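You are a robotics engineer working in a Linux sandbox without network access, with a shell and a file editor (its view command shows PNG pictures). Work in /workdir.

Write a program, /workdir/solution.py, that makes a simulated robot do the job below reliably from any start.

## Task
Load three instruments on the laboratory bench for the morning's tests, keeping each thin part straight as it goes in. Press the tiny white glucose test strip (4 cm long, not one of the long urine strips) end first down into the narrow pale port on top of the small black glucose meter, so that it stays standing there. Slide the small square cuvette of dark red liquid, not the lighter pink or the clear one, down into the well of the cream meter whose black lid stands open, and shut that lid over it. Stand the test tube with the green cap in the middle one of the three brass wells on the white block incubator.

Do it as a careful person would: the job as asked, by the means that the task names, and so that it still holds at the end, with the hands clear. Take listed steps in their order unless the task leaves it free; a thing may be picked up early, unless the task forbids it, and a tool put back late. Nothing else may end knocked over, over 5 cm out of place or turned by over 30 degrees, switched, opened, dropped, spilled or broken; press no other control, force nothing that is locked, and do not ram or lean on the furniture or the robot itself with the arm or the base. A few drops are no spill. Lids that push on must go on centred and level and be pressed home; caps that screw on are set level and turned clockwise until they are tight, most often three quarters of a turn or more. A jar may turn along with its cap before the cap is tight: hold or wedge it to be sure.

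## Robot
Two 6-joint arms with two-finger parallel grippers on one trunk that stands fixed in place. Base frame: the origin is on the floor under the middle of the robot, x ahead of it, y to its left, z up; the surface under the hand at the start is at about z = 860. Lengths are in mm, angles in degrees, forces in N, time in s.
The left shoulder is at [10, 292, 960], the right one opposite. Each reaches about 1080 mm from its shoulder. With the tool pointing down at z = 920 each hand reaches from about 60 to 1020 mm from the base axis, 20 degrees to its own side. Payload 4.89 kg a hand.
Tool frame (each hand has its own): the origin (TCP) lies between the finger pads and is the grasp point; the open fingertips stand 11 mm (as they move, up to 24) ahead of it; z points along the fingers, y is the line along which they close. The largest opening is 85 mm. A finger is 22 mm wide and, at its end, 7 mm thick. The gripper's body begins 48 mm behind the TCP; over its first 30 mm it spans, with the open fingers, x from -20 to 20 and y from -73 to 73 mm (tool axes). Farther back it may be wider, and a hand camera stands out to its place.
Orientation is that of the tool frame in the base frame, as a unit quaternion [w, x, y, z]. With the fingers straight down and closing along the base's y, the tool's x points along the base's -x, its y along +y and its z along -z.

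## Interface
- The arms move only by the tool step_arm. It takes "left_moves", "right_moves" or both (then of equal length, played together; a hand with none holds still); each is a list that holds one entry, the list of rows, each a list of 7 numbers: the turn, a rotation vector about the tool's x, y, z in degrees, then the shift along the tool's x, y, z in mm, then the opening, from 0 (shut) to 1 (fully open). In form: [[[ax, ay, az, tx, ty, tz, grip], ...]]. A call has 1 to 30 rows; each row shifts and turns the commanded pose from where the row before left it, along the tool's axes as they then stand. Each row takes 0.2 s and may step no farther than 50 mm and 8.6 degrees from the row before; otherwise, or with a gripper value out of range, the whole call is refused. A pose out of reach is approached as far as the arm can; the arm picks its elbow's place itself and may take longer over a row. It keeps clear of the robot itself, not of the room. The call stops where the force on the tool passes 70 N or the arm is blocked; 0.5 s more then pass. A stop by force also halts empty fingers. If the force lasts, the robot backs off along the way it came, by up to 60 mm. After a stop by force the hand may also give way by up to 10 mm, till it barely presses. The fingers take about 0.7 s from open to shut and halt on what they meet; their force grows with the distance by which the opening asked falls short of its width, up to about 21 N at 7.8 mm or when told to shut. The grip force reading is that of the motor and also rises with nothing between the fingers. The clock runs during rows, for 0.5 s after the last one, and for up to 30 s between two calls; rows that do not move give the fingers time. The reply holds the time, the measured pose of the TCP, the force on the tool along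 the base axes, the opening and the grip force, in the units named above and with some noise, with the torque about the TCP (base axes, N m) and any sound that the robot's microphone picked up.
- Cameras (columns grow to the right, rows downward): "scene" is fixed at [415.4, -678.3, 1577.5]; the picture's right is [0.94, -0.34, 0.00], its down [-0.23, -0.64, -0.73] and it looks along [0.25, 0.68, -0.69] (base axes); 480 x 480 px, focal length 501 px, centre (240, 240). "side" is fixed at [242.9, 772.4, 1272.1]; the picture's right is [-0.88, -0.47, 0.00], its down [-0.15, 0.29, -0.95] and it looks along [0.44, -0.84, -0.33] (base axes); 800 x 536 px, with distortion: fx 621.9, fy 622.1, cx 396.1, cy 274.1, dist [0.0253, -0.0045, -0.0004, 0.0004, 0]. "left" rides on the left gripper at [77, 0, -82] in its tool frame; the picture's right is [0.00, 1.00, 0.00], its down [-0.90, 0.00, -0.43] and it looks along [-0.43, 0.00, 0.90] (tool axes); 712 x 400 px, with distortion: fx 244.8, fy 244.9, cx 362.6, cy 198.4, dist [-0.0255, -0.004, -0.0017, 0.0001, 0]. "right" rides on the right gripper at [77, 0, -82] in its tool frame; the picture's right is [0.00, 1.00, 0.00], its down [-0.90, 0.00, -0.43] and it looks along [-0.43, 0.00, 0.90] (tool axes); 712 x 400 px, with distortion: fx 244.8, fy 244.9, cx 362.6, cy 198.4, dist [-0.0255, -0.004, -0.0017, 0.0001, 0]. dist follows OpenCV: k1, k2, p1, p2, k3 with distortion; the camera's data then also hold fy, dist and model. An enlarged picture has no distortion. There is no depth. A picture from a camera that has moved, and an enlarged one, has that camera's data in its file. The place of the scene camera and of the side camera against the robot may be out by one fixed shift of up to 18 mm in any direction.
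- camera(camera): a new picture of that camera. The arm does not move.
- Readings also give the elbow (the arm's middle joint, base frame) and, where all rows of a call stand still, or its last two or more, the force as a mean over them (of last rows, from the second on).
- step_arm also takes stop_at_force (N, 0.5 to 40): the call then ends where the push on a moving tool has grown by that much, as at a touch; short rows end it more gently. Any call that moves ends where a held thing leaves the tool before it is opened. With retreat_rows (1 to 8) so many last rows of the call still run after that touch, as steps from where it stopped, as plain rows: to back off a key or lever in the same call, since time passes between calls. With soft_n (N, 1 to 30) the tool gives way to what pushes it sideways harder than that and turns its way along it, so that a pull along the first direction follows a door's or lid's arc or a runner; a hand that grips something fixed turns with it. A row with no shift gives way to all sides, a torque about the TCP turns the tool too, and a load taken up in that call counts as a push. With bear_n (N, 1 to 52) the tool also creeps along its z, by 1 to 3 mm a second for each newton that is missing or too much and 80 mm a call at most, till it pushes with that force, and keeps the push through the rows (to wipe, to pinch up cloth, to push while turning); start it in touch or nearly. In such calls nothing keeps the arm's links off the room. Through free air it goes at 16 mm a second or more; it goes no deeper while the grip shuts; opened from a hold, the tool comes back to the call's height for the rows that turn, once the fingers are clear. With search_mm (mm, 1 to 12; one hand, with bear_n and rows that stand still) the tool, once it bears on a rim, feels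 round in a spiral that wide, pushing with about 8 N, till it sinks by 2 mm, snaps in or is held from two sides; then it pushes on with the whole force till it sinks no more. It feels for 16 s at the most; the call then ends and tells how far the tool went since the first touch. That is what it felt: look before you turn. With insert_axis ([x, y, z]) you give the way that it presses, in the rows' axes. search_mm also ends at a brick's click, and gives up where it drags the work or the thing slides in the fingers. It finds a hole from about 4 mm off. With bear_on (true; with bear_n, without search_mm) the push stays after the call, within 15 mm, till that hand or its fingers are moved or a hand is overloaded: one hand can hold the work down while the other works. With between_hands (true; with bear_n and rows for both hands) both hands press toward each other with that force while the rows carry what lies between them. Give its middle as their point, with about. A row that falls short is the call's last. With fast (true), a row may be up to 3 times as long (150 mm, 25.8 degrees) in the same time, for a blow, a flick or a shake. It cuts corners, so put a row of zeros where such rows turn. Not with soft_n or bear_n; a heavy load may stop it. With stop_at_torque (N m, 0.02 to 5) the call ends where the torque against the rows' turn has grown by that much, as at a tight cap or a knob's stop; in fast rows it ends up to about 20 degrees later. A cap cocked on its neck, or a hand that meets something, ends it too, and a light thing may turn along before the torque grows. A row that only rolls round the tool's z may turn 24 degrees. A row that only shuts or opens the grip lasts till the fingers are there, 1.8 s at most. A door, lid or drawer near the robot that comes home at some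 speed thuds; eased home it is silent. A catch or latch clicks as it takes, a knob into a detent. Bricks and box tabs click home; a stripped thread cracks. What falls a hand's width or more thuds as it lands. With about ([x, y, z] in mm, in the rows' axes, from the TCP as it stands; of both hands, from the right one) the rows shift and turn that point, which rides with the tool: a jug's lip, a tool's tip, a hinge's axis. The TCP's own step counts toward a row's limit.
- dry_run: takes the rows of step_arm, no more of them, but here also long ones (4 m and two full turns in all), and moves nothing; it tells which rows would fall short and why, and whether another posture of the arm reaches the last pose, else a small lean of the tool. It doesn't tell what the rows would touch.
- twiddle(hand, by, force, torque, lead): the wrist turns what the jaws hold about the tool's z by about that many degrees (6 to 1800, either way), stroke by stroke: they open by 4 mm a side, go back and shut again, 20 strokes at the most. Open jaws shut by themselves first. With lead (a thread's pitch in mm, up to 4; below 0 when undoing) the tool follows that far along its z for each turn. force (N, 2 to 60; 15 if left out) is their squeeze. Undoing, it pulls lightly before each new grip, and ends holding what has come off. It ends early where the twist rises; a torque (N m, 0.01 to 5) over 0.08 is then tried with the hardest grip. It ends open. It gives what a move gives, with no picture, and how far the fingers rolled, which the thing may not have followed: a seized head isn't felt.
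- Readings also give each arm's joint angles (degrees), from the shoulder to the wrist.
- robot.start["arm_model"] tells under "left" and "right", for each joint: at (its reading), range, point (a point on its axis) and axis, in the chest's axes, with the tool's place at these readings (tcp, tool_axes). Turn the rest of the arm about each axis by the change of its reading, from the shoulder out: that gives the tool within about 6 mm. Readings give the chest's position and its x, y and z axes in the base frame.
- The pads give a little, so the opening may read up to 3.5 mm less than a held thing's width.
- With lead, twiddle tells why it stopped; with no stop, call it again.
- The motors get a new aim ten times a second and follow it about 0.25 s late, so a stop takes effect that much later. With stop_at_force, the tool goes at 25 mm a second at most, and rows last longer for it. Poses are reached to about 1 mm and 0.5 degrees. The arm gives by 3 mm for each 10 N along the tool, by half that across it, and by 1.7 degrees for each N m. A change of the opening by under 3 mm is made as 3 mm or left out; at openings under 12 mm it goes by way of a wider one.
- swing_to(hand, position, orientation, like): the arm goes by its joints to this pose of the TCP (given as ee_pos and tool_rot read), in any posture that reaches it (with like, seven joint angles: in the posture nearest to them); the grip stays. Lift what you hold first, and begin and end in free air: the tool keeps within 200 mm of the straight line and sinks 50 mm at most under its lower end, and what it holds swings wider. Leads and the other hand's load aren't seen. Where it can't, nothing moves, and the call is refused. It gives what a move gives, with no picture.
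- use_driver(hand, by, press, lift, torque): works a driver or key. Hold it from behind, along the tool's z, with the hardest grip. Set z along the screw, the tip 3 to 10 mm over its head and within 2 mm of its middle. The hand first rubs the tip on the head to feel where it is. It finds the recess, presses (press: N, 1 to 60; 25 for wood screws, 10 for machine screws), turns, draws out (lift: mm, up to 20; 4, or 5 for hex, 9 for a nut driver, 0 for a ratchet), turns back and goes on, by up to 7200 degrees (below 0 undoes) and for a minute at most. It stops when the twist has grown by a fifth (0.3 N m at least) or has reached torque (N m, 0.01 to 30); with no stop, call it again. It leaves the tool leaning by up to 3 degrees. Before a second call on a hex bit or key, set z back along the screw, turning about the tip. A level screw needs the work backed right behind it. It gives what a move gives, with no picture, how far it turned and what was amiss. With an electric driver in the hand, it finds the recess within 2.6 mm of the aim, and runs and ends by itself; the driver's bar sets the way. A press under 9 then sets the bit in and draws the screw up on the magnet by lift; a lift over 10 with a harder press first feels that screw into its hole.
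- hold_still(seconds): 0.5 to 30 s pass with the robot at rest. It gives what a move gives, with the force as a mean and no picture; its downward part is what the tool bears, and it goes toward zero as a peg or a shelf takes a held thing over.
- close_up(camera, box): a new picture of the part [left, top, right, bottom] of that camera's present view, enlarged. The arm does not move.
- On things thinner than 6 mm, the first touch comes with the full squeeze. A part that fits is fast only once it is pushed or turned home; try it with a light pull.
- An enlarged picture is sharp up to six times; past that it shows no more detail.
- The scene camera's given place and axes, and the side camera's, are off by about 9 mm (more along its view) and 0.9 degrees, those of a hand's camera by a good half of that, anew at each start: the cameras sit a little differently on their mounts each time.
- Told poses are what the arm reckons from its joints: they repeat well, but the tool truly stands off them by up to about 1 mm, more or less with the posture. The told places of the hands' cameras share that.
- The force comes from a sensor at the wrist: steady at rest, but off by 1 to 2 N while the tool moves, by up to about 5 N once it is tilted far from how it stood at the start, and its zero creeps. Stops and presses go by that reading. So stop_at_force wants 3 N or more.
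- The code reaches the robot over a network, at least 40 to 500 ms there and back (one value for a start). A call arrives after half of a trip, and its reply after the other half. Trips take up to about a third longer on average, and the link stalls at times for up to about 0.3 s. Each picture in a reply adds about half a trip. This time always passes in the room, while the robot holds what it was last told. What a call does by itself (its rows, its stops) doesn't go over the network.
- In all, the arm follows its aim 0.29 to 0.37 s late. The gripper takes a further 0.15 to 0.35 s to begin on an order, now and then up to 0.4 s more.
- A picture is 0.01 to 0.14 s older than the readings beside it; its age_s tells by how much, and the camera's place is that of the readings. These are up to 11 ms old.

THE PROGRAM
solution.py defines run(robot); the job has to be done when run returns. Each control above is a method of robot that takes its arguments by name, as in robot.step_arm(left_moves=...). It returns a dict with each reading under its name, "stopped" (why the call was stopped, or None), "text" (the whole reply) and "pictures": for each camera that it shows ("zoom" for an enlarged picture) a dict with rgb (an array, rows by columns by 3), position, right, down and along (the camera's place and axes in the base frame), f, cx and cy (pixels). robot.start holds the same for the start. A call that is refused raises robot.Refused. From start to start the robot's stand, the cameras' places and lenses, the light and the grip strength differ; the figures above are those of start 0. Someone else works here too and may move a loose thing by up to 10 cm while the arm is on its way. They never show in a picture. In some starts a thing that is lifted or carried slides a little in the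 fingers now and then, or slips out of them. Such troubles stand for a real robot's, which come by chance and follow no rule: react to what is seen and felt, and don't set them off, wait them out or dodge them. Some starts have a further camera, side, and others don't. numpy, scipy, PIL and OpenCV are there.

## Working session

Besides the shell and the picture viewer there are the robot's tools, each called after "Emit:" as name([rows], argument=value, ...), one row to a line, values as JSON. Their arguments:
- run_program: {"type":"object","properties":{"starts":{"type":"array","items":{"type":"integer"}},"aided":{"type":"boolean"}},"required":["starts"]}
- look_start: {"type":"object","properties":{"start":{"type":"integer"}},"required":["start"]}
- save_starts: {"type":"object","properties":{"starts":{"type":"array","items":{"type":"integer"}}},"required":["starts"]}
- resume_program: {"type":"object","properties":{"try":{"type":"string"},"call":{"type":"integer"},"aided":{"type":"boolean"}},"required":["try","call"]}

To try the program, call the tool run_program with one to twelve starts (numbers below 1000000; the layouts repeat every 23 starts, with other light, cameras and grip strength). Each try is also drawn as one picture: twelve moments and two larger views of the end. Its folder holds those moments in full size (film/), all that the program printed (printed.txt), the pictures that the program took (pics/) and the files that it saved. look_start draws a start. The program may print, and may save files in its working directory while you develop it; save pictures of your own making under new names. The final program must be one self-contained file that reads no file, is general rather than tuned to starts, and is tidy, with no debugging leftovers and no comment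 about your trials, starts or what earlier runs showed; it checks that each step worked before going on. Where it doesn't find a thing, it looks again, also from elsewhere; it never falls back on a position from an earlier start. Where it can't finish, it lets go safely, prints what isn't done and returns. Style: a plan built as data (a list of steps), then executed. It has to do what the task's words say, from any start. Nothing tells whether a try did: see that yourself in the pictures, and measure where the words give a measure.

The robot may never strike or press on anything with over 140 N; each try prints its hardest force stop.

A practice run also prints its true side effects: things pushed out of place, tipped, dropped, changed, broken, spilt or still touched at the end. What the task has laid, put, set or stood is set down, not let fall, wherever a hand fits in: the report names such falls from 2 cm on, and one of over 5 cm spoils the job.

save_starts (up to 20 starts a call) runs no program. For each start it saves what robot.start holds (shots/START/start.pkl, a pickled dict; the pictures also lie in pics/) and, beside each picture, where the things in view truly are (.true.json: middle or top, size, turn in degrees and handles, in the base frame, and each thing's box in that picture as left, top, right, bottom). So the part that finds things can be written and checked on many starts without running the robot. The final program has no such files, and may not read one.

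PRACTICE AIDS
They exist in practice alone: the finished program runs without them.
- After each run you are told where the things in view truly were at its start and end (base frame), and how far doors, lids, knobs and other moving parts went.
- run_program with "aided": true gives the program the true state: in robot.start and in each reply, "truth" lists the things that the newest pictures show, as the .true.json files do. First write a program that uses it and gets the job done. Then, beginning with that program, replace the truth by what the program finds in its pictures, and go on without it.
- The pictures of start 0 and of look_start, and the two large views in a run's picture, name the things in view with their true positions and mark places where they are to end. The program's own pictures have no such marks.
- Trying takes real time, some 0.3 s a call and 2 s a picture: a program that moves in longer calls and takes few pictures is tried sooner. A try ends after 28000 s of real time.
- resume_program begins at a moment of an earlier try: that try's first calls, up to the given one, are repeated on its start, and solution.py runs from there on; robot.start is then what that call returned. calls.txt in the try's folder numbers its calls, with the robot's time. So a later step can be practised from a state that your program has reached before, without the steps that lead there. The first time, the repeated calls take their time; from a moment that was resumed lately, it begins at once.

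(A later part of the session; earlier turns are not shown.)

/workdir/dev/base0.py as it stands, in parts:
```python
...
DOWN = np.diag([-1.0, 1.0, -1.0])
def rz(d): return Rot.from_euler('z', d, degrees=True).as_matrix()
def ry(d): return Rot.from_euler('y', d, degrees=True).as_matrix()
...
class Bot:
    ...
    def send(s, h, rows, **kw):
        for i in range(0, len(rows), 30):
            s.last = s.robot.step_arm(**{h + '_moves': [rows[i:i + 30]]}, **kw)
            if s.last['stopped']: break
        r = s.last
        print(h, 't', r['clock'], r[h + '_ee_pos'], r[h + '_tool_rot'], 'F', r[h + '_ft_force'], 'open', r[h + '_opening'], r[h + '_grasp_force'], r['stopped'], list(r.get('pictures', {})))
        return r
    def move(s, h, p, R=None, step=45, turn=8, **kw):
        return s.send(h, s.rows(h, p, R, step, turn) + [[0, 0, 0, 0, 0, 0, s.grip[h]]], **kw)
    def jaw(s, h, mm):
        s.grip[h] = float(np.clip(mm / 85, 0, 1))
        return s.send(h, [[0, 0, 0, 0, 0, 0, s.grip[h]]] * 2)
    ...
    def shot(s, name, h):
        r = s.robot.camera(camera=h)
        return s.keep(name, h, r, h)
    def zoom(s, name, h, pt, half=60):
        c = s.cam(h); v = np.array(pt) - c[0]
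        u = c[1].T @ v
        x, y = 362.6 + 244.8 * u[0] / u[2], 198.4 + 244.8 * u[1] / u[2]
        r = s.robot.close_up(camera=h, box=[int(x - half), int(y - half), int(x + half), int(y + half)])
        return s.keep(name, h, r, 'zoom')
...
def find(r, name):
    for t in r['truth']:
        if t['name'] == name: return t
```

```bash
cd /workdir; cat > dev/mont.py <<'E'
import sys, cv2, numpy as np
def mont(files, out, cols=2, scale=1.0, crop=None):
    ims=[]
    for f in files:
        im=cv2.imread(f) if isinstance(f,str) else f
        if crop: im=im[crop[1]:crop[3],crop[0]:crop[2]]
        if scale!=1: im=cv2.resize(im,None,fx=scale,fy=scale,interpolation=cv2.INTER_AREA if scale<1 else cv2.INTER_CUBIC)
        ims.append(im)
    H=max(i.shape[0] for i in ims); W=max(i.shape[1] for i in ims)
    rows=(len(ims)+cols-1)//cols
    M=np.zeros((rows*H,cols*W,3),np.uint8)
    for k,i in enumerate(ims): M[k//cols*H:k//cols*H+i.shape[0],k%cols*W:k%cols*W+i.shape[1]]=i
    cv2.imwrite(out,M)
if __name__=='__main__':
    mont(sys.argv[3:],'/workdir/pics/m.png',int(sys.argv[1]),float(sys.argv[2]))
E
cd runs/003_start0; python3 ../../dev/mont.py 2 1 a1.png a2.png a5.png a6.png a7.png b1.png b2.png a4.png
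```

```text
(no output)
```

View /workdir/pics/m.png

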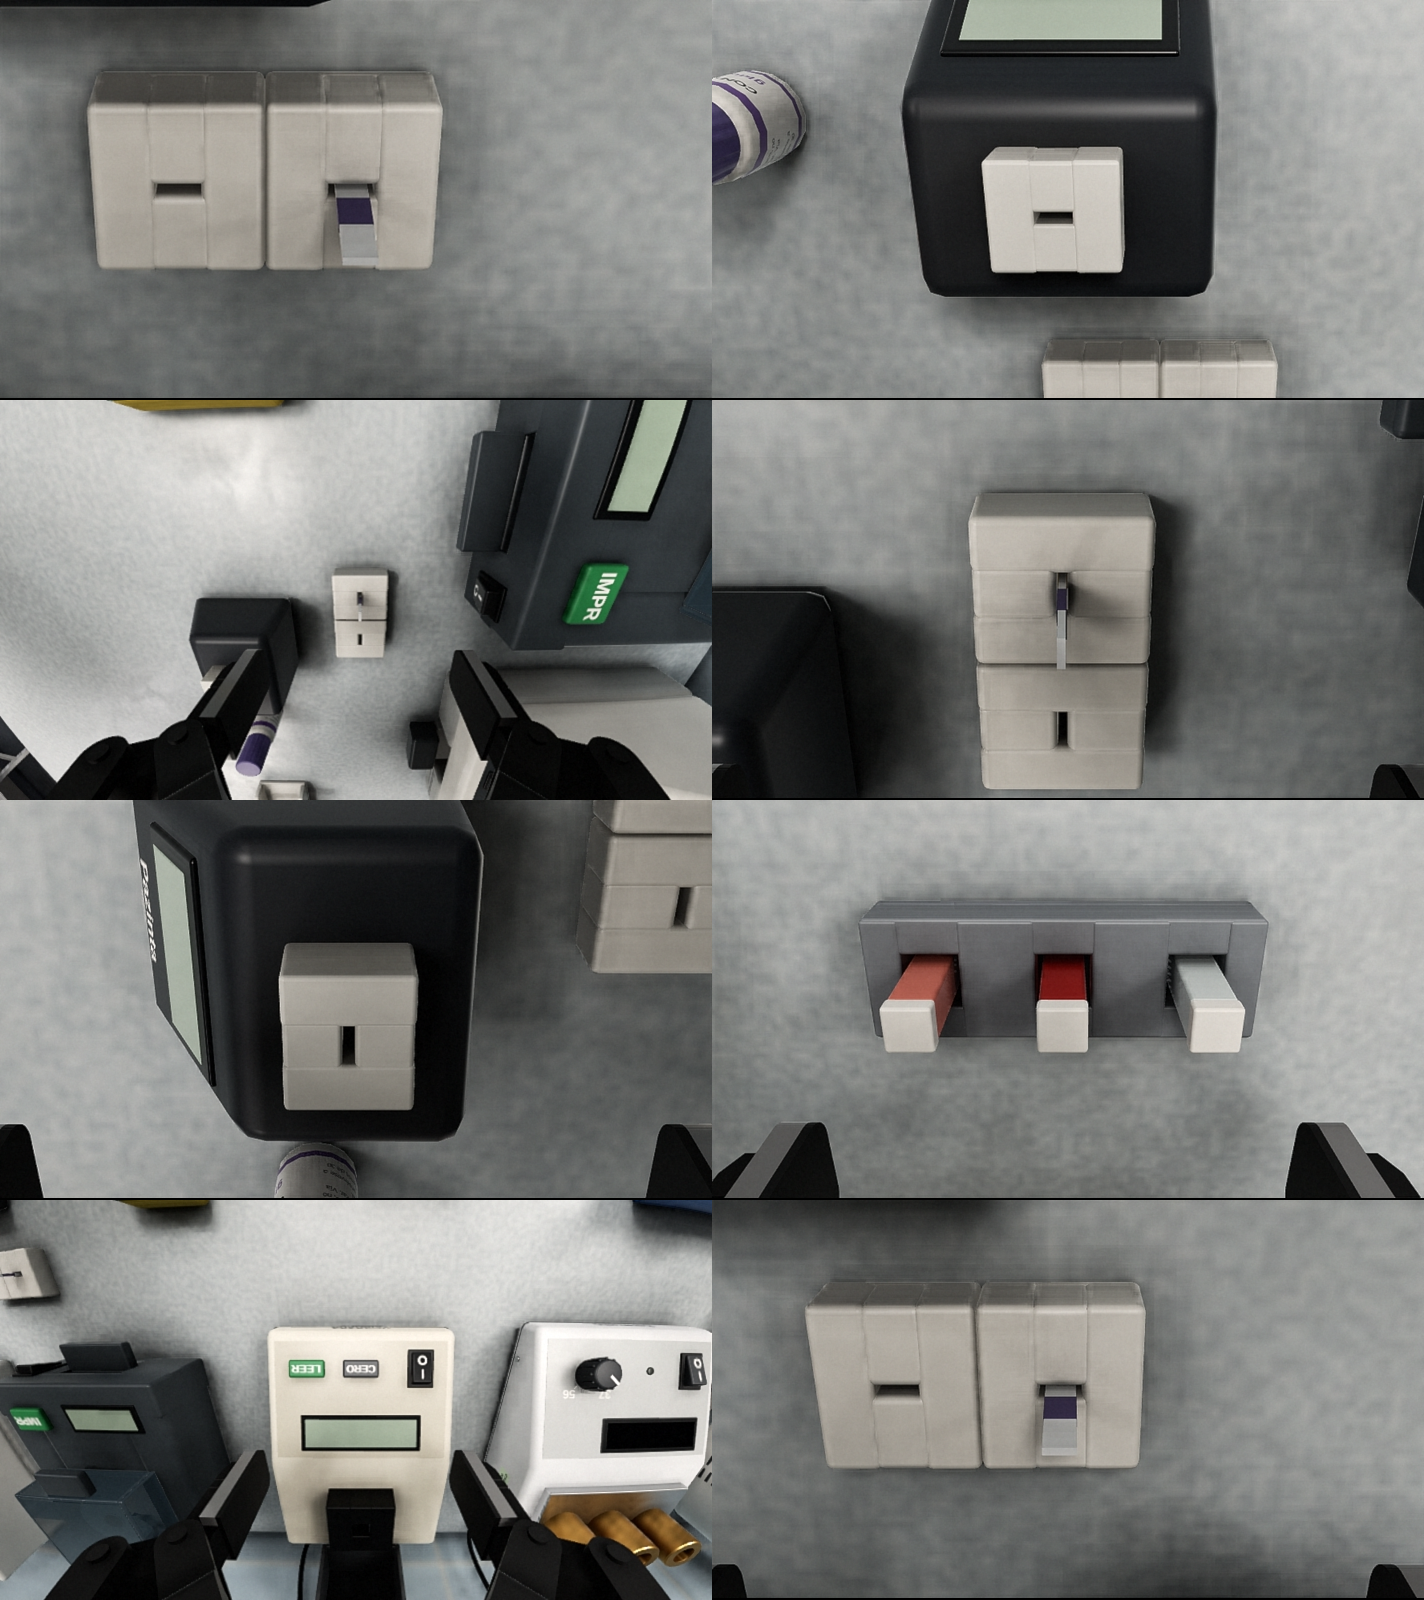

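```bash
cd /workdir; python3 - <<'E'
s=open('dev/base0.py').read()
s=s.replace("""        r = s.robot.close_up(camera=h, box=[int(x - half), int(y - half), int(x + half), int(y + half)])""","""        w = half * 1.78; x = np.clip(x, w, 712 - w); y = np.clip(y, half, 400 - half)
        r = s.robot.close_up(camera=h, box=[int(x - w), int(y - half), int(x + w), int(y + half)])""")
open('dev/base0.py','w').write(s)
E
cat dev/base0.py - > solution.py <<'E'

def run(robot):
    b = Bot(robot)
    b.move('right', [820, -80, 1020], DOWN)
    b.move('right', [850, -80, 1000], DOWN)
    b.shot('b2', 'right')
    b.zoom('b3', 'right', [905, -80, 932], 50)
    b.move('right', [750, -80, 1100], DOWN)
    b.move('right', [820, -80, 1060], ry(-35) @ DOWN)
    b.shot('b4', 'right')
    b.zoom('b5', 'right', [950, -80, 960], 80)
    b.move('right', [750, -250, 1150], DOWN)
    R = rz(60) @ ry(-60) @ DOWN
    b.move('right', [800, -250, 1130], R)
    b.shot('b6', 'right')
    b.zoom('b7', 'right', [950, -80, 980], 70)
    b.move('right', [500, -300, 1150], DOWN)
    b.move('left', [600, 450, 1040], DOWN)
    b.shot('c0', 'left')
    b.zoom('c1', 'left', [600, 450, 930], 80)
    b.move('left', [750, 150, 1080], DOWN)
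    b.move('left', [860, 150, 1020], DOWN)
    b.shot('c2', 'left')
    b.zoom('c3', 'left', [905, 150, 940], 60)
    b.move('left', [650, 150, 1150], DOWN)
    b.move('left', [650, 150, 1200], ry(-65) @ DOWN)
    b.shot('c4', 'left')
    b.move('left', [650, 0, 1200], ry(-65) @ DOWN)
    b.shot('c5', 'left')
    b.move('left', [650, 0, 1350], ry(-65) @ DOWN)
    b.shot('c6', 'left')
    ths = {}
    for e in b.log:
        for t in e['read']['truth']: ths[t['name'], str(t.get('centre'))] = t
    for t in ths.values(): print(t)
E
```

```text
(no output)
```

Emit:
run_program(starts=[0], aided=true)

```text
start 0: the program ran to its end; ended at 35 s after 27 calls; force stops 0; side effects: none; picture: runs/004_start0/film.png
truly, at the start (base frame, mm): glucose strip middle [690.0, -380.0, 884.0], turned -90.0 degrees; glucose meter strip port top [610.0, -420.0, 920.0], turned -90.0 degrees; sample cuvette middle [610.0, -60.0, 888.0], turned -90.0 degrees; haemoglobin meter cuvette well top [905.0, -80.0, 932.0], turned -90.0 degrees; haemoglobin meter lid middle [986.0, -80.0, 977.0], turned to 95.0 degrees (shut 0.0, open 95.0); reagent tube middle [600.0, 450.0, 915.0], turned -90.0 degrees; block incubator middle well top [905.0, 150.0, 948.0], turned -90.0 degrees; blood tube middle [580.0, 200.0, 915.0], turned -90.0 degrees; blood tube middle [620.0, 160.0, 915.0], turned -90.0 degrees; blood tube middle [580.0, 280.0, 915.0], turned -90.0 degrees; blood tube middle [620.0, 240.0, 915.0], turned -90.0 degrees; sample rack middle [600.0, 220.0, 885.0], turned -90.0 degrees; blank cuvette middle [610.0, -20.0, 888.0], turned -90.0 degrees; cuvette stand middle [610.0, -60.0, 870.0], turned -90.0 degrees; control cuvette middle [610.0, -100.0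, 888.0], turned -90.0 degrees; block incubator heat dial middle [768.0, 108.0, 919.0], turned to 0.0 degrees (shut 0.0, open 90.0)
truly, at the end (base frame, mm): glucose strip middle [690.0, -380.0, 884.0], turned -90.0 degrees; glucose meter strip port top [610.0, -420.0, 920.0], turned -90.0 degrees; sample cuvette middle [610.0, -60.0, 888.0], turned -90.0 degrees; haemoglobin meter cuvette well top [905.0, -80.0, 932.0], turned -90.0 degrees; haemoglobin meter lid middle [986.0, -80.0, 977.0], turned to 95.0 degrees (shut 0.0, open 95.0); reagent tube middle [600.0, 450.0, 915.0], turned -90.0 degrees; block incubator middle well top [905.0, 150.0, 948.0], turned -90.0 degrees; strip canister middle [890.0, -24.0, 1382.0], turned -82.0 degrees; buffer bottle middle [901.0, 55.0, 1395.0], turned -109.0 degrees; strip canister middle [889.0, -96.0, 1382.0], turned -79.0 degrees; buffer bottle middle [899.0, 147.0, 1395.0], turned -103.0 degrees; strip canister middle [890.0, -165.0, 1382.0], turned -88.0 degrees; strip canister middle [943.0, -25.0, 1382.0], turned -96.0 degrees; sponge middle [600.0, -230.0, 876.0]; glucose meter middle [595.0, -420.0, 897.0], turned -90.0 degrees; buffer bottle middle [975.0, 54.0, 1395.0], turned -80.0 degrees
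truly, parts that move: haemoglobin meter lid turns from 0 (shut) to 95 (open) degrees: 95 at the start, 95 to 95 on the way, 95 at the end; block incubator heat dial turns from 0 (shut) to 90 (open) degrees: 0 at the start, 0 to 0 on the way, 0 at the end; haemoglobin meter zero key slides from 0 (shut) to 2 (open) mm: -0 at the start, -0 to -0 on the way, -0 at the end; haemoglobin meter read key slides from 0 (shut) to 2 (open) mm: -0 at the start, -0 to -0 on the way, -0 at the end; haemoglobin meter power switch turns from 0 (shut) to 24 (open) degrees: -0 at the start, -0 to -0 on the way, -0 at the end; label printer lid turns from 0 (shut) to 95 (open) degrees: -0 at the start, -0 to -0 on the way, -0 at the end; label printer print key slides from 0 (shut) to 2 (open) mm: -0 at the start, -0 to -0 on the way, -0 at the end; label printer power switch turns from 0 (shut) to 24 (open) degrees: -0 at the start, -0 to -0 on the way, -0 at the end
87], 'pivot': [712.0, 344.0, 924.0], 'now': 0.0, 'shut_open': [0.0, 120.0]}
{'name': 'blood tube', 'centre': [580.0, 280.0, 915.0], 'size': [16.0, 15.0, 100.0], 'yaw': -90.0, 'tilt': 0, 'foot_top_z': [865.0, 965.0]}
{'name': 'blood tube', 'centre': [620.0, 240.0, 915.0], 'size': [16.0, 15.0, 100.0], 'yaw': -90.0, 'tilt': 0, 'foot_top_z': [865.0, 965.0]}
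{'name': 'block incubator power switch', 'centre': [767.0, 205.0, 910.0], 'handles': [[765.0, 205.0, 914.0]], 'moves': 'turns', 'axis': [0.0, 1.0, 0.0], 'pivot': [768.0, 205.0, 908.0], 'now': -0.0, 'shut_open': [0.0, 24.0]}
{'name': 'block incubator', 'centre': [850.0, 150.0, 922.0], 'size': [170.0, 230.0, 125.0], 'yaw': -90.0, 'tilt': 0, 'foot_top_z': [860.0, 985.0]}
{'name': 'blood tube', 'centre': [620.0, 160.0, 915.0], 'size': [16.0, 15.0, 100.0], 'yaw': -90.0, 'tilt': 0, 'foot_top_z': [865.0, 965.0]}
{'name': 'blood tube', 'centre': [580.0, 200.0, 915.0], 'size': [16.0, 15.0, 100.0], 'yaw': -90.0, 'tilt': 0, 'foot_top_z': [865.0, 965.0]}
{'name': 'sponge', 'centre': [600.0, -230.0, 876.0], 'corners': [[555.0, -260.0, 863.0], [645.0, -260.0, 863.0], [645.0, -200.0, 863.0], [555.0, -200.0, 889.0]], 'top_z': 892.0}
{'name': 'glucose meter', 'centre': [595.0, -420.0, 897.0], 'size': [70.0, 80.0, 74.0], 'yaw': -90.0, 'tilt': 0, 'foot_top_z': [860.0, 934.0]}
{'name': 'stain bottle', 'centre': [893.0, 228.0, 1380.0], 'size': [48.0, 48.0, 120.0], 'yaw': -85.0, 'tilt': 0, 'foot_top_z': [1320.0, 1440.0]}
{'name': 'buffer bottle', 'centre': [899.0, 147.0, 1395.0], 'size': [64.0, 64.0, 150.0], 'yaw': -103.0, 'tilt': 0, 'foot_top_z': [1320.0, 1470.0]}
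{'name': 'strip canister', 'centre': [890.0, -24.0, 1382.0], 'size': [44.0, 44.0, 125.0], 'yaw': -82.0, 'tilt': 0, 'foot_top_z': [1320.0, 1445.0]}
{'name': 'strip canister', 'centre': [889.0, -96.0, 1382.0], 'size': [44.0, 44.0, 125.0], 'yaw': -79.0, 'tilt': 0, 'foot_top_z': [1320.0, 1445.0]}
{'name': 'buffer bottle', 'centre': [901.0, 55.0, 1395.0], 'size': [64.0, 64.0, 150.0], 'yaw': -109.0, 'tilt': 0, 'foot_top_z': [1320.0, 1470.0]}
{'name': 'strip canister', 'centre': [890.0, -165.0, 1382.0], 'size': [44.0, 44.0, 125.0], 'yaw': -88.0, 'tilt': 0, 'foot_top_z': [1320.0, 1445.0]}
{'name': 'strip canister', 'centre': [943.0, -25.0, 1382.0], 'size': [44.0, 44.0, 125.0], 'yaw': -96.0, 'tilt': 0, 'foot_top_z': [1320.0, 1445.0]}
{'name': 'buffer bottle', 'centre': [975.0, 54.0, 1395.0], 'size': [64.0, 64.0, 150.0], 'yaw': -80.0, 'tilt': 0, 'foot_top_z': [1320.0, 1470.0]}
```

```bash
cd /workdir/runs/004_start0; grep -E "^(left|right)" printed.txt | cut -c1-130; grep -E "haemoglobin meter'|plug|rack" printed.txt | cut -c1-170; python3 ../../dev/mont.py 2 1 b3.png b5.png b6.png b7.png c1.png c3.png c4.png c2.png
```

```text
right t 4.0 [800.8, -81.2, 1022.8] [-0.003, 0.001, 1.0, -0.002] F [1.2, 0.3, -0.1] open 85.3 0.0 stopped in row 12 (right hand): t
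right t 5.8 [802.7, -78.9, 1014.6] [-0.003, 0.0, 1.0, -0.002] F [0.8, -0.3, 0.3] open 85.3 0.1 stopped in row 3 (right hand): the 
right t 7.7 [749.9, -80.4, 1100.6] [-0.002, 0.0, 1.0, -0.001] F [1.0, -0.1, -0.1] open 85.3 0.2 None []
right t 9.6 [820.5, -79.9, 1059.7] [0.302, -0.001, 0.953, 0.001] F [-0.2, -1.5, -0.2] open 85.3 0.1 None []
right t 11.8 [749.1, -250.3, 1149.9] [0.0, 0.002, 1.0, 0.0] F [0.7, 0.5, 0.2] open 85.3 0.0 None []
right t 15.0 [800.2, -249.7, 1130.3] [0.432, -0.433, 0.75, 0.25] F [1.4, 0.4, -3.0] open 85.3 0.1 None []
right t 18.4 [499.9, -300.4, 1149.4] [0.001, -0.003, 1.0, 0.0] F [0.9, 1.0, 0.0] open 85.3 0.1 None []
left t 21.2 [599.4, 450.2, 1040.2] [0.0, 0.001, 1.0, -0.001] F [-0.3, 0.5, -0.1] open 85.3 0.2 None []
left t 24.0 [750.4, 150.3, 1079.6] [0.0, 0.001, 1.0, 0.0] F [-0.1, 0.6, 0.2] open 85.3 0.1 None []
left t 26.1 [800.2, 150.2, 1046.4] [-0.004, 0.001, 1.0, 0.001] F [0.1, 0.6, -0.3] open 85.3 0.2 stopped in row 4 (left hand): the 
left t 28.4 [649.9, 150.0, 1149.9] [-0.001, 0.0, 1.0, -0.001] F [-0.2, 0.5, -0.2] open 85.3 0.1 None []
left t 31.1 [649.9, 150.6, 1200.7] [0.538, -0.002, 0.843, 0.0] F [-0.9, 1.0, -1.7] open 85.3 0.0 None []
left t 33.0 [649.5, -0.2, 1198.9] [0.538, 0.004, 0.843, 0.001] F [-0.6, 1.3, -1.9] open 85.3 0.1 None []
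left t 34.9 [650.8, 0.5, 1349.9] [0.537, -0.003, 0.844, 0.002] F [-0.9, 1.6, -1.9] open 85.3 0.1 None []
{'name': 'haemoglobin meter', 'centre': [850.0, -80.0, 906.0], 'size': [160.0, 220.0, 92.0], 'yaw': -90.0, 'tilt': 0, 'foot_top_z': [860.0, 952.0]}
{'name': 'haemoglobin meter plug', 'centre': [1038.0, -140.0, 1050.0], 'size': [36.0, 40.0, 43.0], 'yaw': -90.0, 'tilt': 90, 'foot_top_z': [1030.0, 1070.0]}
{'name': 'block incubator plug', 'centre': [1038.0, 80.0, 1050.0], 'size': [36.0, 40.0, 43.0], 'yaw': -90.0, 'tilt': 90, 'foot_top_z': [1030.0, 1070.0]}
{'name': 'label printer plug', 'centre': [1038.0, -360.0, 1050.0], 'size': [36.0, 40.0, 43.0], 'yaw': -90.0, 'tilt': 90, 'foot_top_z': [1030.0, 1070.0]}
{'name': 'work rack', 'centre': [600.0, 430.0, 880.0], 'size': [160.0, 40.0, 40.0], 'yaw': -90.0, 'tilt': 0, 'foot_top_z': [860.0, 900.0]}
```

View /workdir/pics/m.png

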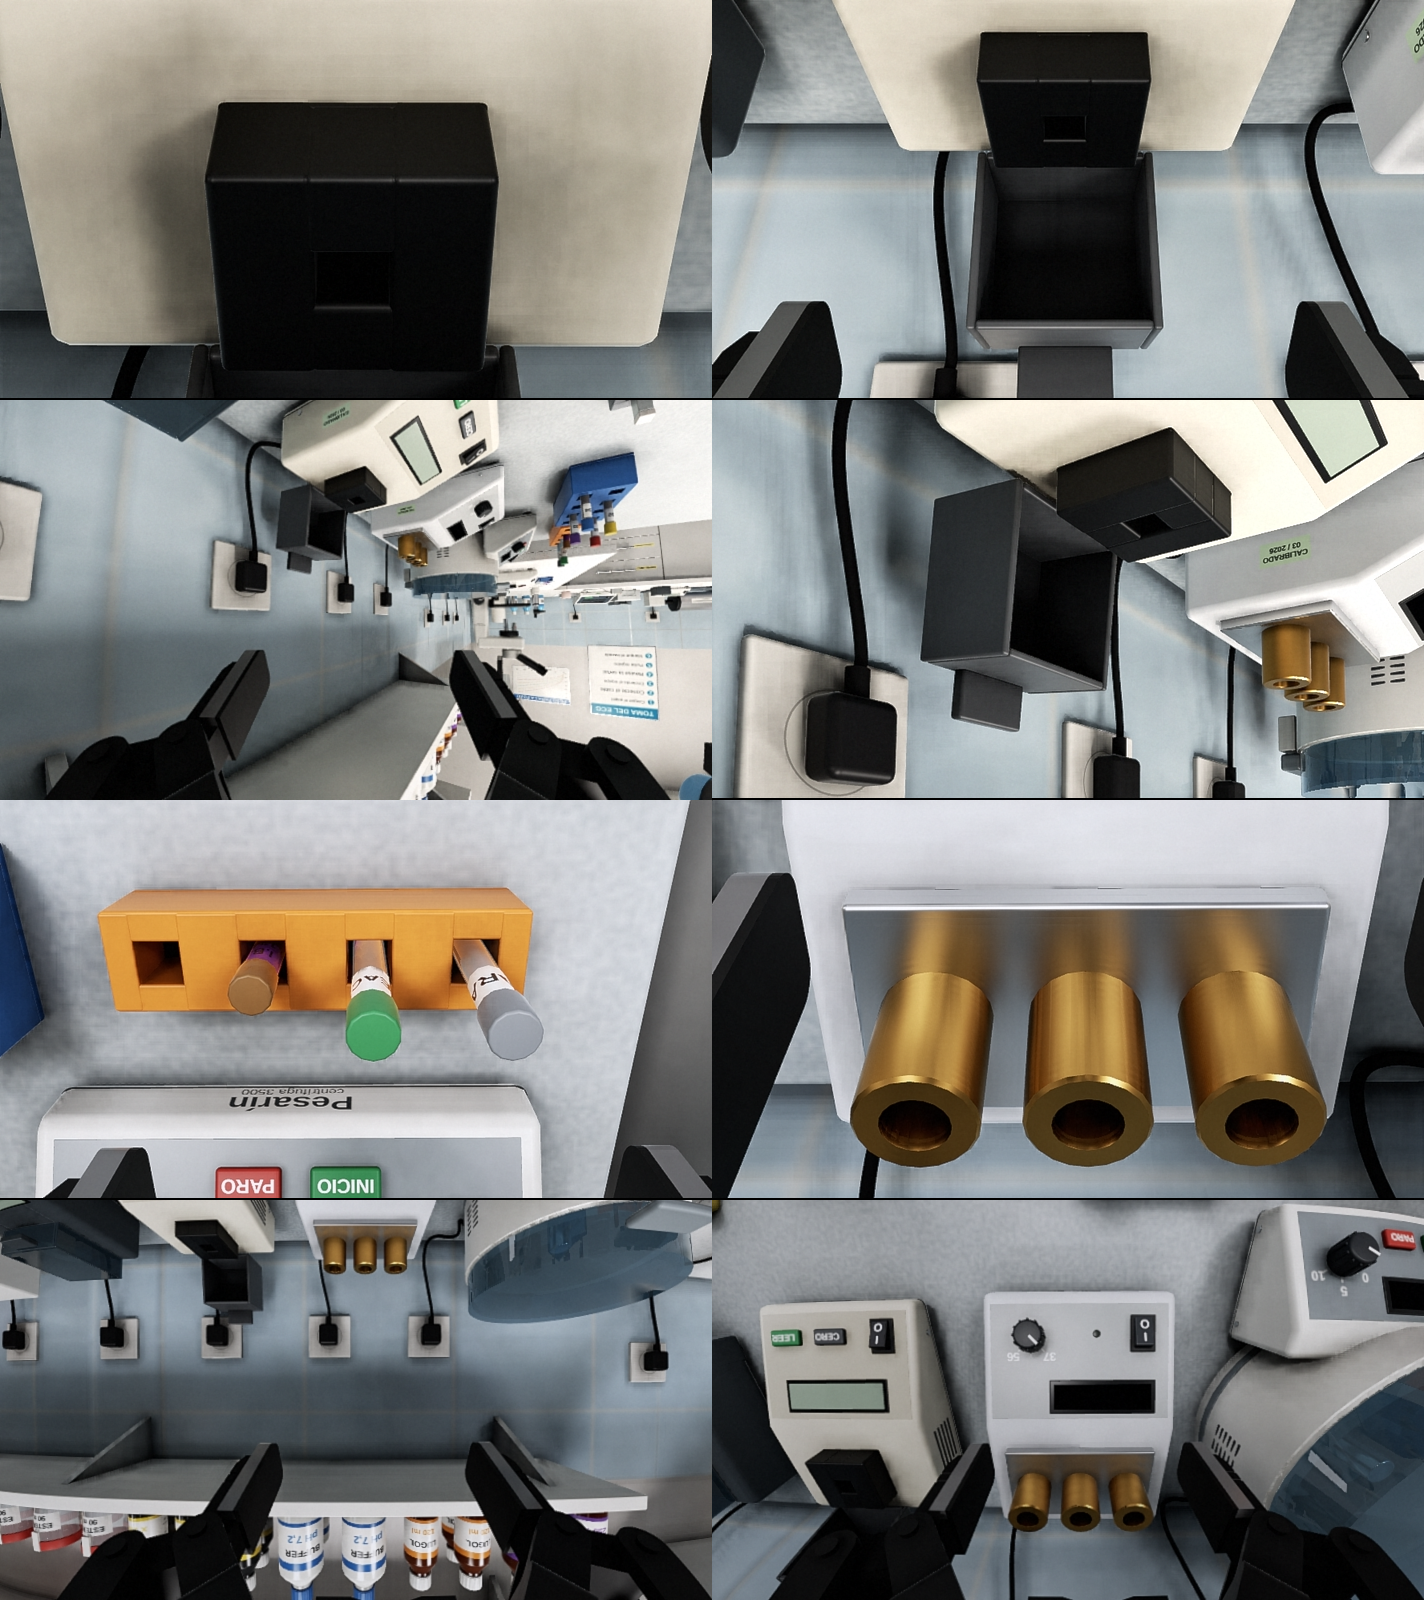

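```bash
cd /workdir/runs/004_start0; grep -E "stopped in" printed.txt | cut -c100-600; head -8 calls.txt; python3 ../../dev/mont.py 2 1 pics/000_side.png $(ls film/* | sed -n 2p); ls film
```

```text
opped in row 12 (right hand): the arm was blocked; the commanded pose is now the measured one []
ped in row 3 (right hand): the arm was blocked (hand on something outside); the commanded pose is now the measured one []
pped in row 4 (left hand): the arm was blocked (hand on something outside); the commanded pose is now the measured one []
1 4.0 s step_arm
2 5.8 s step_arm
3 5.9 s camera
4 6.1 s close_up
5 7.7 s step_arm
6 9.6 s step_arm
7 9.7 s camera
8 9.8 s close_up
00_0s.png
01_6s.png
02_6s.png
03_12s.png
04_12s.png
05_18s.png
06_18s.png
07_24s.png
08_24s.png
09_31s.png
10_31s.png
11_35s.png
```

View /workdir/runs/004_start0/film.png

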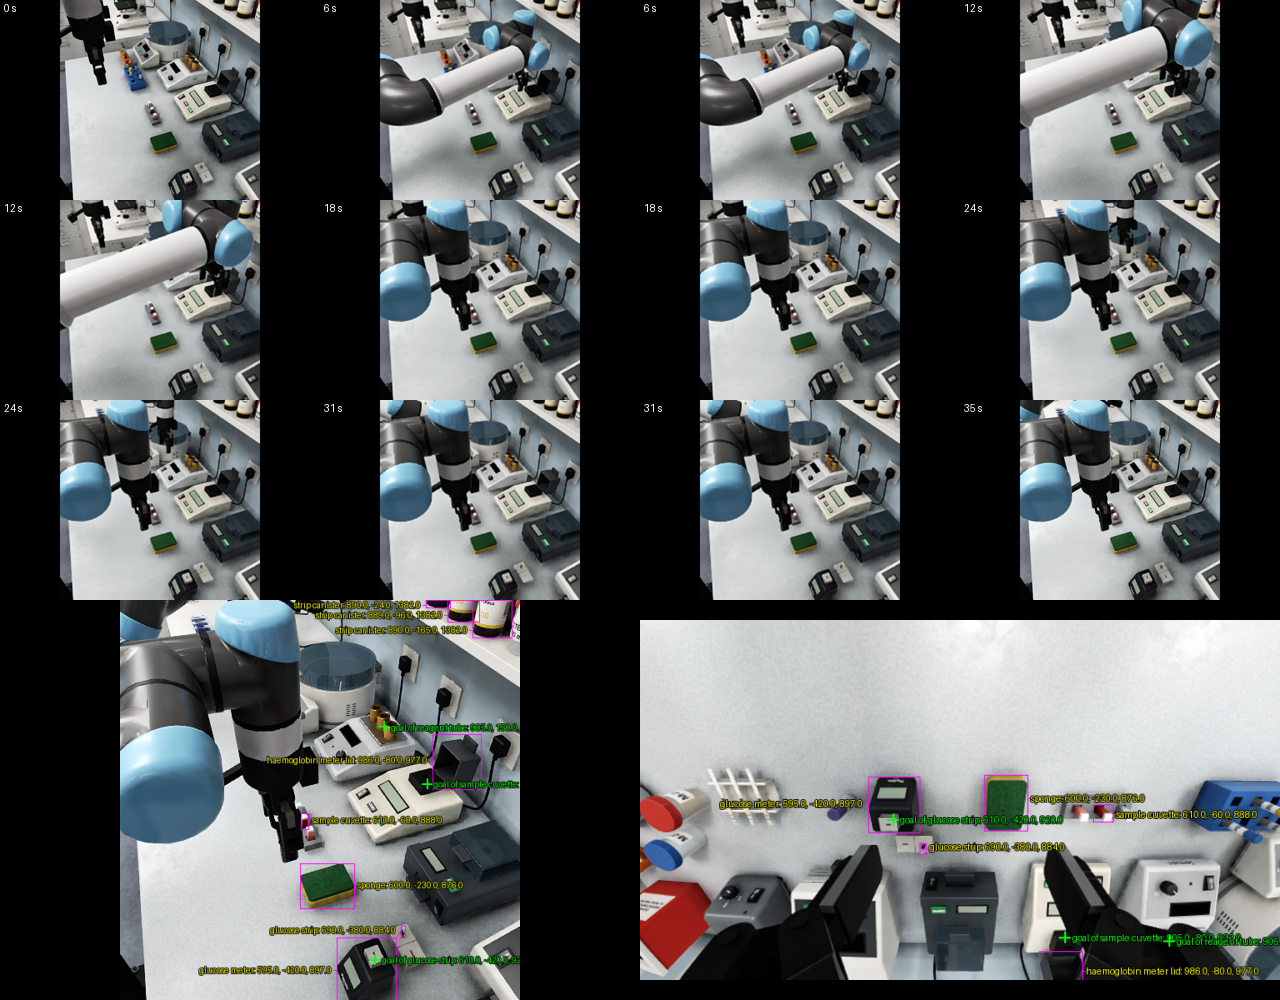

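```bash
cd /workdir
cat dev/base0.py - > solution.py <<'E'

def tr(b, name):
    r = b.log[-1]['read']
    t = find(r, name)
    if t: print('   TRUTH', name, t.get('centre'), t.get('yaw'), t.get('tilt'), t.get('now'))
    return t
def fine(b, h, p, R):
    b.move(h, p, R)
    for i in range(2):
        b.send(h, b.rows(h, p, R) + [[0, 0, 0, 0, 0, 0, b.grip[h]]] * 2)
def run(robot):
    b = Bot(robot)
    st = robot.start
    off = np.array(find(st, 'glucose meter strip port')['top']) - [610, -420, 920]
    h = 'right'; R = rz(-90) @ DOWN
    b.move(h, off + [690, -380, 1000], R); b.jaw(h, 30)
    b.shot('s0', h)
    s = np.array(tr(b, 'glucose strip')['centre'])
    g = s + [0, 0, 20 - 17 + 24]
    fine(b, h, g + [0, 0, 25], R); b.zoom('s1', h, s, 34)
    fine(b, h, g, R); b.zoom('s2', h, s, 50)
    b.jaw(h, 0); b.zoom('s3', h, s, 50); tr(b, 'glucose strip')
    b.move(h, g + [0, 0, 30], R, step=8); b.zoom('s4', h, s + [0, 0, 30], 50); tr(b, 'glucose strip')
    b.move(h, g + [0, 0, 90], R)
    d = off + [610, -420, 940] - s
    fine(b, h, g + d + [0, 0, 34], R); b.zoom('s5', h, s + d + [0, 0, 20], 50); tr(b, 'glucose strip')
    fine(b, h, g + d + [0, 0, 17], R); b.zoom('s6', h, s + d + [0, 0, 0], 34); tr(b, 'glucose strip')
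    b.move(h, g + d - [0, 0, 2], R, step=2, stop_at_force=4); b.zoom('s7', h, s + d + [0, 0, 0], 34); tr(b, 'glucose strip')
    b.jaw(h, 30); b.move(h, g + d + [0, 0, 50], R); b.zoom('s8', h, s + d + [0, 0, 0], 34); tr(b, 'glucose strip')
    R = ry(-30) @ DOWN
    b.move(h, off + [600, -300, 1050], R)
    b.move(h, off + [590, -60, 1000], R); b.shot('c0', h)
    s = np.array(tr(b, 'sample cuvette')['centre'])
    g = s + [0, 0, 23 - 7] - R[:, 2] * 12
    b.jaw(h, 32)
    fine(b, h, g + [0, 0, 30], R); b.zoom('c1', h, s, 70)
    fine(b, h, g, R); b.zoom('c2', h, s, 70)
    b.jaw(h, 0); b.zoom('c3', h, s, 70); tr(b, 'sample cuvette')
    b.move(h, g + [0, 0, 30], R, step=8); b.zoom('c4', h, s + [0, 0, 30], 70); tr(b, 'sample cuvette')
    b.move(h, g + [0, 0, 105], R)
    d = off + [905, -80, 955] - s
    fine(b, h, g + d + [0, 0, 38], R); b.zoom('c5', h, s + d + [0, 0, 20], 90); tr(b, 'sample cuvette')
    fine(b, h, g + d + [0, 0, 24], R); b.zoom('c6', h, s + d + [0, 0, 10], 70); tr(b, 'sample cuvette')
    b.move(h, g + d - [0, 0, 2], R, step=2, stop_at_force=4); b.zoom('c7', h, s + d + [0, 0, 10], 70); tr(b, 'sample cuvette')
    b.jaw(h, 32); b.move(h, g + d + [-20, 0, 40], R); b.zoom('c8', h, s + d + [0, 0, 0], 70); tr(b, 'sample cuvette')
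    R = ry(-48) @ DOWN
    piv = off + [948, -80, 932]
    def lid(u, w, a):
        a = np.radians(a)
        return piv + u * np.array([-np.cos(a), 0, np.sin(a)]) + w * np.array([np.sin(a), 0, np.cos(a)])
    tip = R @ [4, 0, 19]
    b.jaw(h, 60)
    b.move(h, off + [860, -80, 1060], R); b.shot('l0', h)
    b.move(h, lid(103, 46.5, 95) - tip + [-30, 0, 5], R); b.shot('l1', h)
    b.move(h, lid(103, 46.5, 95) - tip, R, step=5, stop_at_force=5); b.shot('l2', h)
    b.jaw(h, 0)
    for a in range(85, 0, -10):
        b.move(h, lid(103, 46.5, a) - tip, R, step=5, stop_at_force=25)
        if a in (65, 35, 5): b.shot('l%d' % a, h); tr(b, 'haemoglobin meter lid')
    b.move(h, lid(103, 46.5, -2) - tip, R, step=2, stop_at_force=15); print(b.last['text'][-300:])
    b.jaw(h, 60); b.move(h, off + [800, -80, 1060], R); b.shot('l9', h); tr(b, 'haemoglobin meter lid')
    b.move(h, off + [500, -250, 1150], DOWN)
    h = 'left'; R = ry(-40) @ DOWN
    b.move(h, off + [560, 450, 1050], R); b.shot('t0', h)
    s = np.array(tr(b, 'reagent tube')['centre'])
    g = s + [0, 0, 50 - 12] - R[:, 2] * 10
    b.jaw(h, 32)
    fine(b, h, g + [0, 0, 30], R); b.zoom('t1', h, s + [0, 0, 20], 110)
    fine(b, h, g, R); b.zoom('t2', h, s + [0, 0, 20], 110)
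    b.jaw(h, 0); b.zoom('t3', h, s + [0, 0, 20], 110); tr(b, 'reagent tube')
    b.move(h, g + [0, 0, 50], R, step=8); b.zoom('t4', h, s + [0, 0, 55], 120); tr(b, 'reagent tube')
    b.move(h, g + [0, 0, 145], R)
    d = off + [905, 150, 998] - s
    b.move(h, g + d * [0, 1, 0] + [0, 0, 145], R)
    fine(b, h, g + d + [0, 0, 57], R); b.zoom('t5', h, s + d + [0, 0, 50], 130); tr(b, 'reagent tube')
    fine(b, h, g + d + [0, 0, 41], R); b.zoom('t6', h, s + d + [0, 0, -5], 50); tr(b, 'reagent tube')
    b.move(h, g + d - [0, 0, 2], R, step=2, stop_at_force=4); b.zoom('t7', h, s + d + [0, 0, 10], 110); tr(b, 'reagent tube')
    b.jaw(h, 32); b.move(h, g + d + [-40, 0, 40], R); b.zoom('t8', h, s + d + [0, 0, 0], 110); tr(b, 'reagent tube')
    b.move(h, off + [600, 200, 1150], R)
E
```

```text
(no output)
```

Emit:
run_program(starts=[0], aided=true)

```text
start 0: the program ran to its end; ended at 146 s after 115 calls; force stops 0; side effects: none; picture: runs/005_start0/film.png
truly, at the start (base frame, mm): glucose strip middle [690.0, -380.0, 884.0], turned -90.0 degrees; glucose meter strip port top [610.0, -420.0, 920.0], turned -90.0 degrees; sample cuvette middle [610.0, -60.0, 888.0], turned -90.0 degrees; haemoglobin meter cuvette well top [905.0, -80.0, 932.0], turned -90.0 degrees; haemoglobin meter lid middle [986.0, -80.0, 977.0], turned to 95.0 degrees (shut 0.0, open 95.0); reagent tube middle [600.0, 450.0, 915.0], turned -90.0 degrees; block incubator middle well top [905.0, 150.0, 948.0], turned -90.0 degrees; blood tube middle [580.0, 200.0, 915.0], turned -90.0 degrees; blood tube middle [620.0, 160.0, 915.0], turned -90.0 degrees; blood tube middle [580.0, 280.0, 915.0], turned -90.0 degrees; blood tube middle [620.0, 240.0, 915.0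], turned -90.0 degrees; sample rack middle [600.0, 220.0, 885.0], turned -90.0 degrees; blank cuvette middle [610.0, -20.0, 888.0], turned -90.0 degrees; cuvette stand middle [610.0, -60.0, 870.0], turned -90.0 degrees; control cuvette middle [610.0, -100.0, 888.0], turned -90.0 degrees; block incubator heat dial middle [768.0, 108.0, 919.0], turned to 0.0 degrees (shut 0.0, open 90.0)
truly, at the end (base frame, mm): glucose strip middle [610.0, -420.0, 940.0], turned -90.0 degrees; glucose meter strip port top [610.0, -420.0, 920.0], turned -90.0 degrees; sample cuvette middle [905.0, -80.0, 955.0], turned -89.0 degrees; haemoglobin meter cuvette well top [905.0, -80.0, 932.0], turned -90.0 degrees; haemoglobin meter lid middle [900.0, -80.0, 966.0], turned to -0.0 degrees (shut 0.0, open 95.0); reagent tube middle [906.0, 150.0, 998.0], turned -80.0 degrees; block incubator middle well top [905.0, 150.0, 948.0], turned -90.0 degrees; blood tube middle [580.0, 200.0, 915.0], turned -90.0 degrees; blood tube middle [620.0, 240.0, 915.0], turned -90.0 degrees; blood tube middle [620.0, 160.0, 915.0], turned -90.0 degrees; blood tube middle [580.0, 280.0, 915.0], turned -90.0 degrees; sample rack middle [600.0, 220.0, 885.0], turned -90.0 degrees; centrifuge timer dial middle [708.0, 344.0, 932.0], turned to 0.0 degrees (shut 0.0, open 120.0); sponge middle [600.0, -230.0, 876.0]; block incubator power switch middle [767.0, 205.0, 910.0], turned to -0.0 degrees (shut 0.0, open 24.0); block incubator heat dial middle [768.0, 108.0, 919.0], turned to 0.0 degrees (shut 0.0, open 90.0)
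truly, parts that move: haemoglobin meter lid turns from 0 (shut) to 95 (open) degrees: 95 at the start, -0 to 95 on the way, -0 at the end; block incubator heat dial turns from 0 (shut) to 90 (open) degrees: 0 at the start, 0 to 0 on the way, 0 at the end; label printer power switch turns from 0 (shut) to 24 (open) degrees: -0 at the start, -0 to -0 on the way, -0 at the end; label printer print key slides from 0 (shut) to 2 (open) mm: -0 at the start, -0 to -0 on the way, -0 at the end; urine strip reader power switch turns from 0 (shut) to 24 (open) degrees: -0 at the start, -0 to -0 on the way, -0 at the end; urine strip reader start key slides from 0 (shut) to 2 (open) mm: -0 at the start, -0 to -0 on the way, -0 at the end; haemoglobin meter read key slides from 0 (shut) to 2 (open) mm: -0 at the start, -0 to -0 on the way, -0 at the end; haemoglobin meter zero key slides from 0 (shut) to 2 (open) mm: -0 at the start, -0 to -0 on the way, -0 at the end
90.4] [0.34, -0.001, 0.94, 0.001] F [-0.6, 0.8, -0.1] open 32.0 0.0 None []
left t 114.0 [594.0, 450.1, 990.4] [0.345, -0.002, 0.939, 0.0] F [-0.7, 0.9, 0.1] open 32.0 0.0 None []
left t 115.3 [593.0, 449.9, 961.3] [0.34, 0.003, 0.94, 0.0] F [-0.7, 0.9, -0.7] open 32.0 0.1 None []
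left t 116.6 [592.8, 450.0, 960.5] [0.344, -0.002, 0.939, 0.0] F [-0.5, 1.4, -0.6] open 32.0 0.1 None []
left t 118.0 [594.1, 449.8, 960.7] [0.34, 0.003, 0.94, 0.0] F [-0.9, 0.8, -0.2] open 32.0 0.0 None []
left t 119.7 [594.1, 449.9, 960.7] [0.34, 0.003, 0.94, 0.0] F [-0.9, 0.9, -0.1] open 15.5 21.4 None []
   TRUTH reagent tube [600.0, 450.0, 915.0] -90.0 0 None
left t 122.2 [593.8, 449.8, 1010.7] [0.341, -0.002, 0.94, 0.002] F [-0.5, 1.1, -1.2] open 15.5 20.4 None []
   TRUTH reagent tube [600.0, 450.0, 965.0] -90.0 0 None
left t 123.9 [592.9, 450.9, 1105.6] [0.343, -0.004, 0.939, -0.004] F [-0.2, 0.9, -1.1] open 15.5 21.2 None []
left t 126.2 [591.9, 150.3, 1104.6] [0.343, 0.005, 0.939, -0.001] F [-0.9, 1.7, -1.3] open 15.5 21.0 None []
left t 128.6 [898.7, 150.6, 1099.3] [0.34, -0.002, 0.94, 0.001] F [-0.8, 0.7, -1.4] open 15.5 21.2 None []
left t 129.9 [898.6, 150.5, 1101.3] [0.34, -0.002, 0.94, 0.001] F [-1.1, 0.9, -1.2] open 15.5 21.1 None []
left t 131.3 [898.2, 149.6, 1100.0] [0.344, 0.002, 0.939, -0.002] F [-0.6, 1.4, -1.0] open 15.5 20.4 None []
   TRUTH reagent tube [905.0, 150.0, 1054.0] -81.0 1 None
left t 132.6 [899.5, 150.3, 1084.6] [0.341, -0.001, 0.94, 0.0] F [-0.6, 0.9, -0.9] open 15.5 20.8 None []
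left t 133.9 [897.9, 149.7, 1085.1] [0.342, 0.004, 0.94, 0.004] F [-0.8, 1.0, -0.8] open 15.5 21.2 None []
left t 135.3 [899.1, 150.2, 1084.9] [0.344, -0.002, 0.939, -0.001] F [-0.8, 1.0, -0.7] open 15.5 21.3 None []
   TRUTH reagent tube [906.0, 150.0, 1039.0] -80.0 1 None
left t 140.9 [898.6, 150.0, 1043.8] [0.345, -0.002, 0.939, -0.001] F [-0.4, 1.3, -0.1] open 15.5 20.7 stopped in row 23 (left hand): the force on the tool changed by as much as was asked; the commanded pose now lies on the row's line, as far along as the tool got []
   TRUTH reagent tube [905.0, 150.0, 998.0] -80.0 1 None
left t 142.6 [898.6, 150.0, 1043.8] [0.345, -0.002, 0.939, -0.001] F [-0.7, 1.3, -0.9] open 32.0 0.2 None []
left t 143.9 [858.7, 150.4, 1083.2] [0.343, -0.002, 0.939, 0.001] F [-0.3, 0.8, -0.9] open 32.0 0.0 None []
   TRUTH reagent tube [907.0, 150.0, 998.0] -80.0 1 None
left t 146.4 [600.2, 200.3, 1150.3] [0.344, 0.003, 0.939, -0.001] F [0.0, 1.0, -1.2] open 32.0 0.0 None []
```

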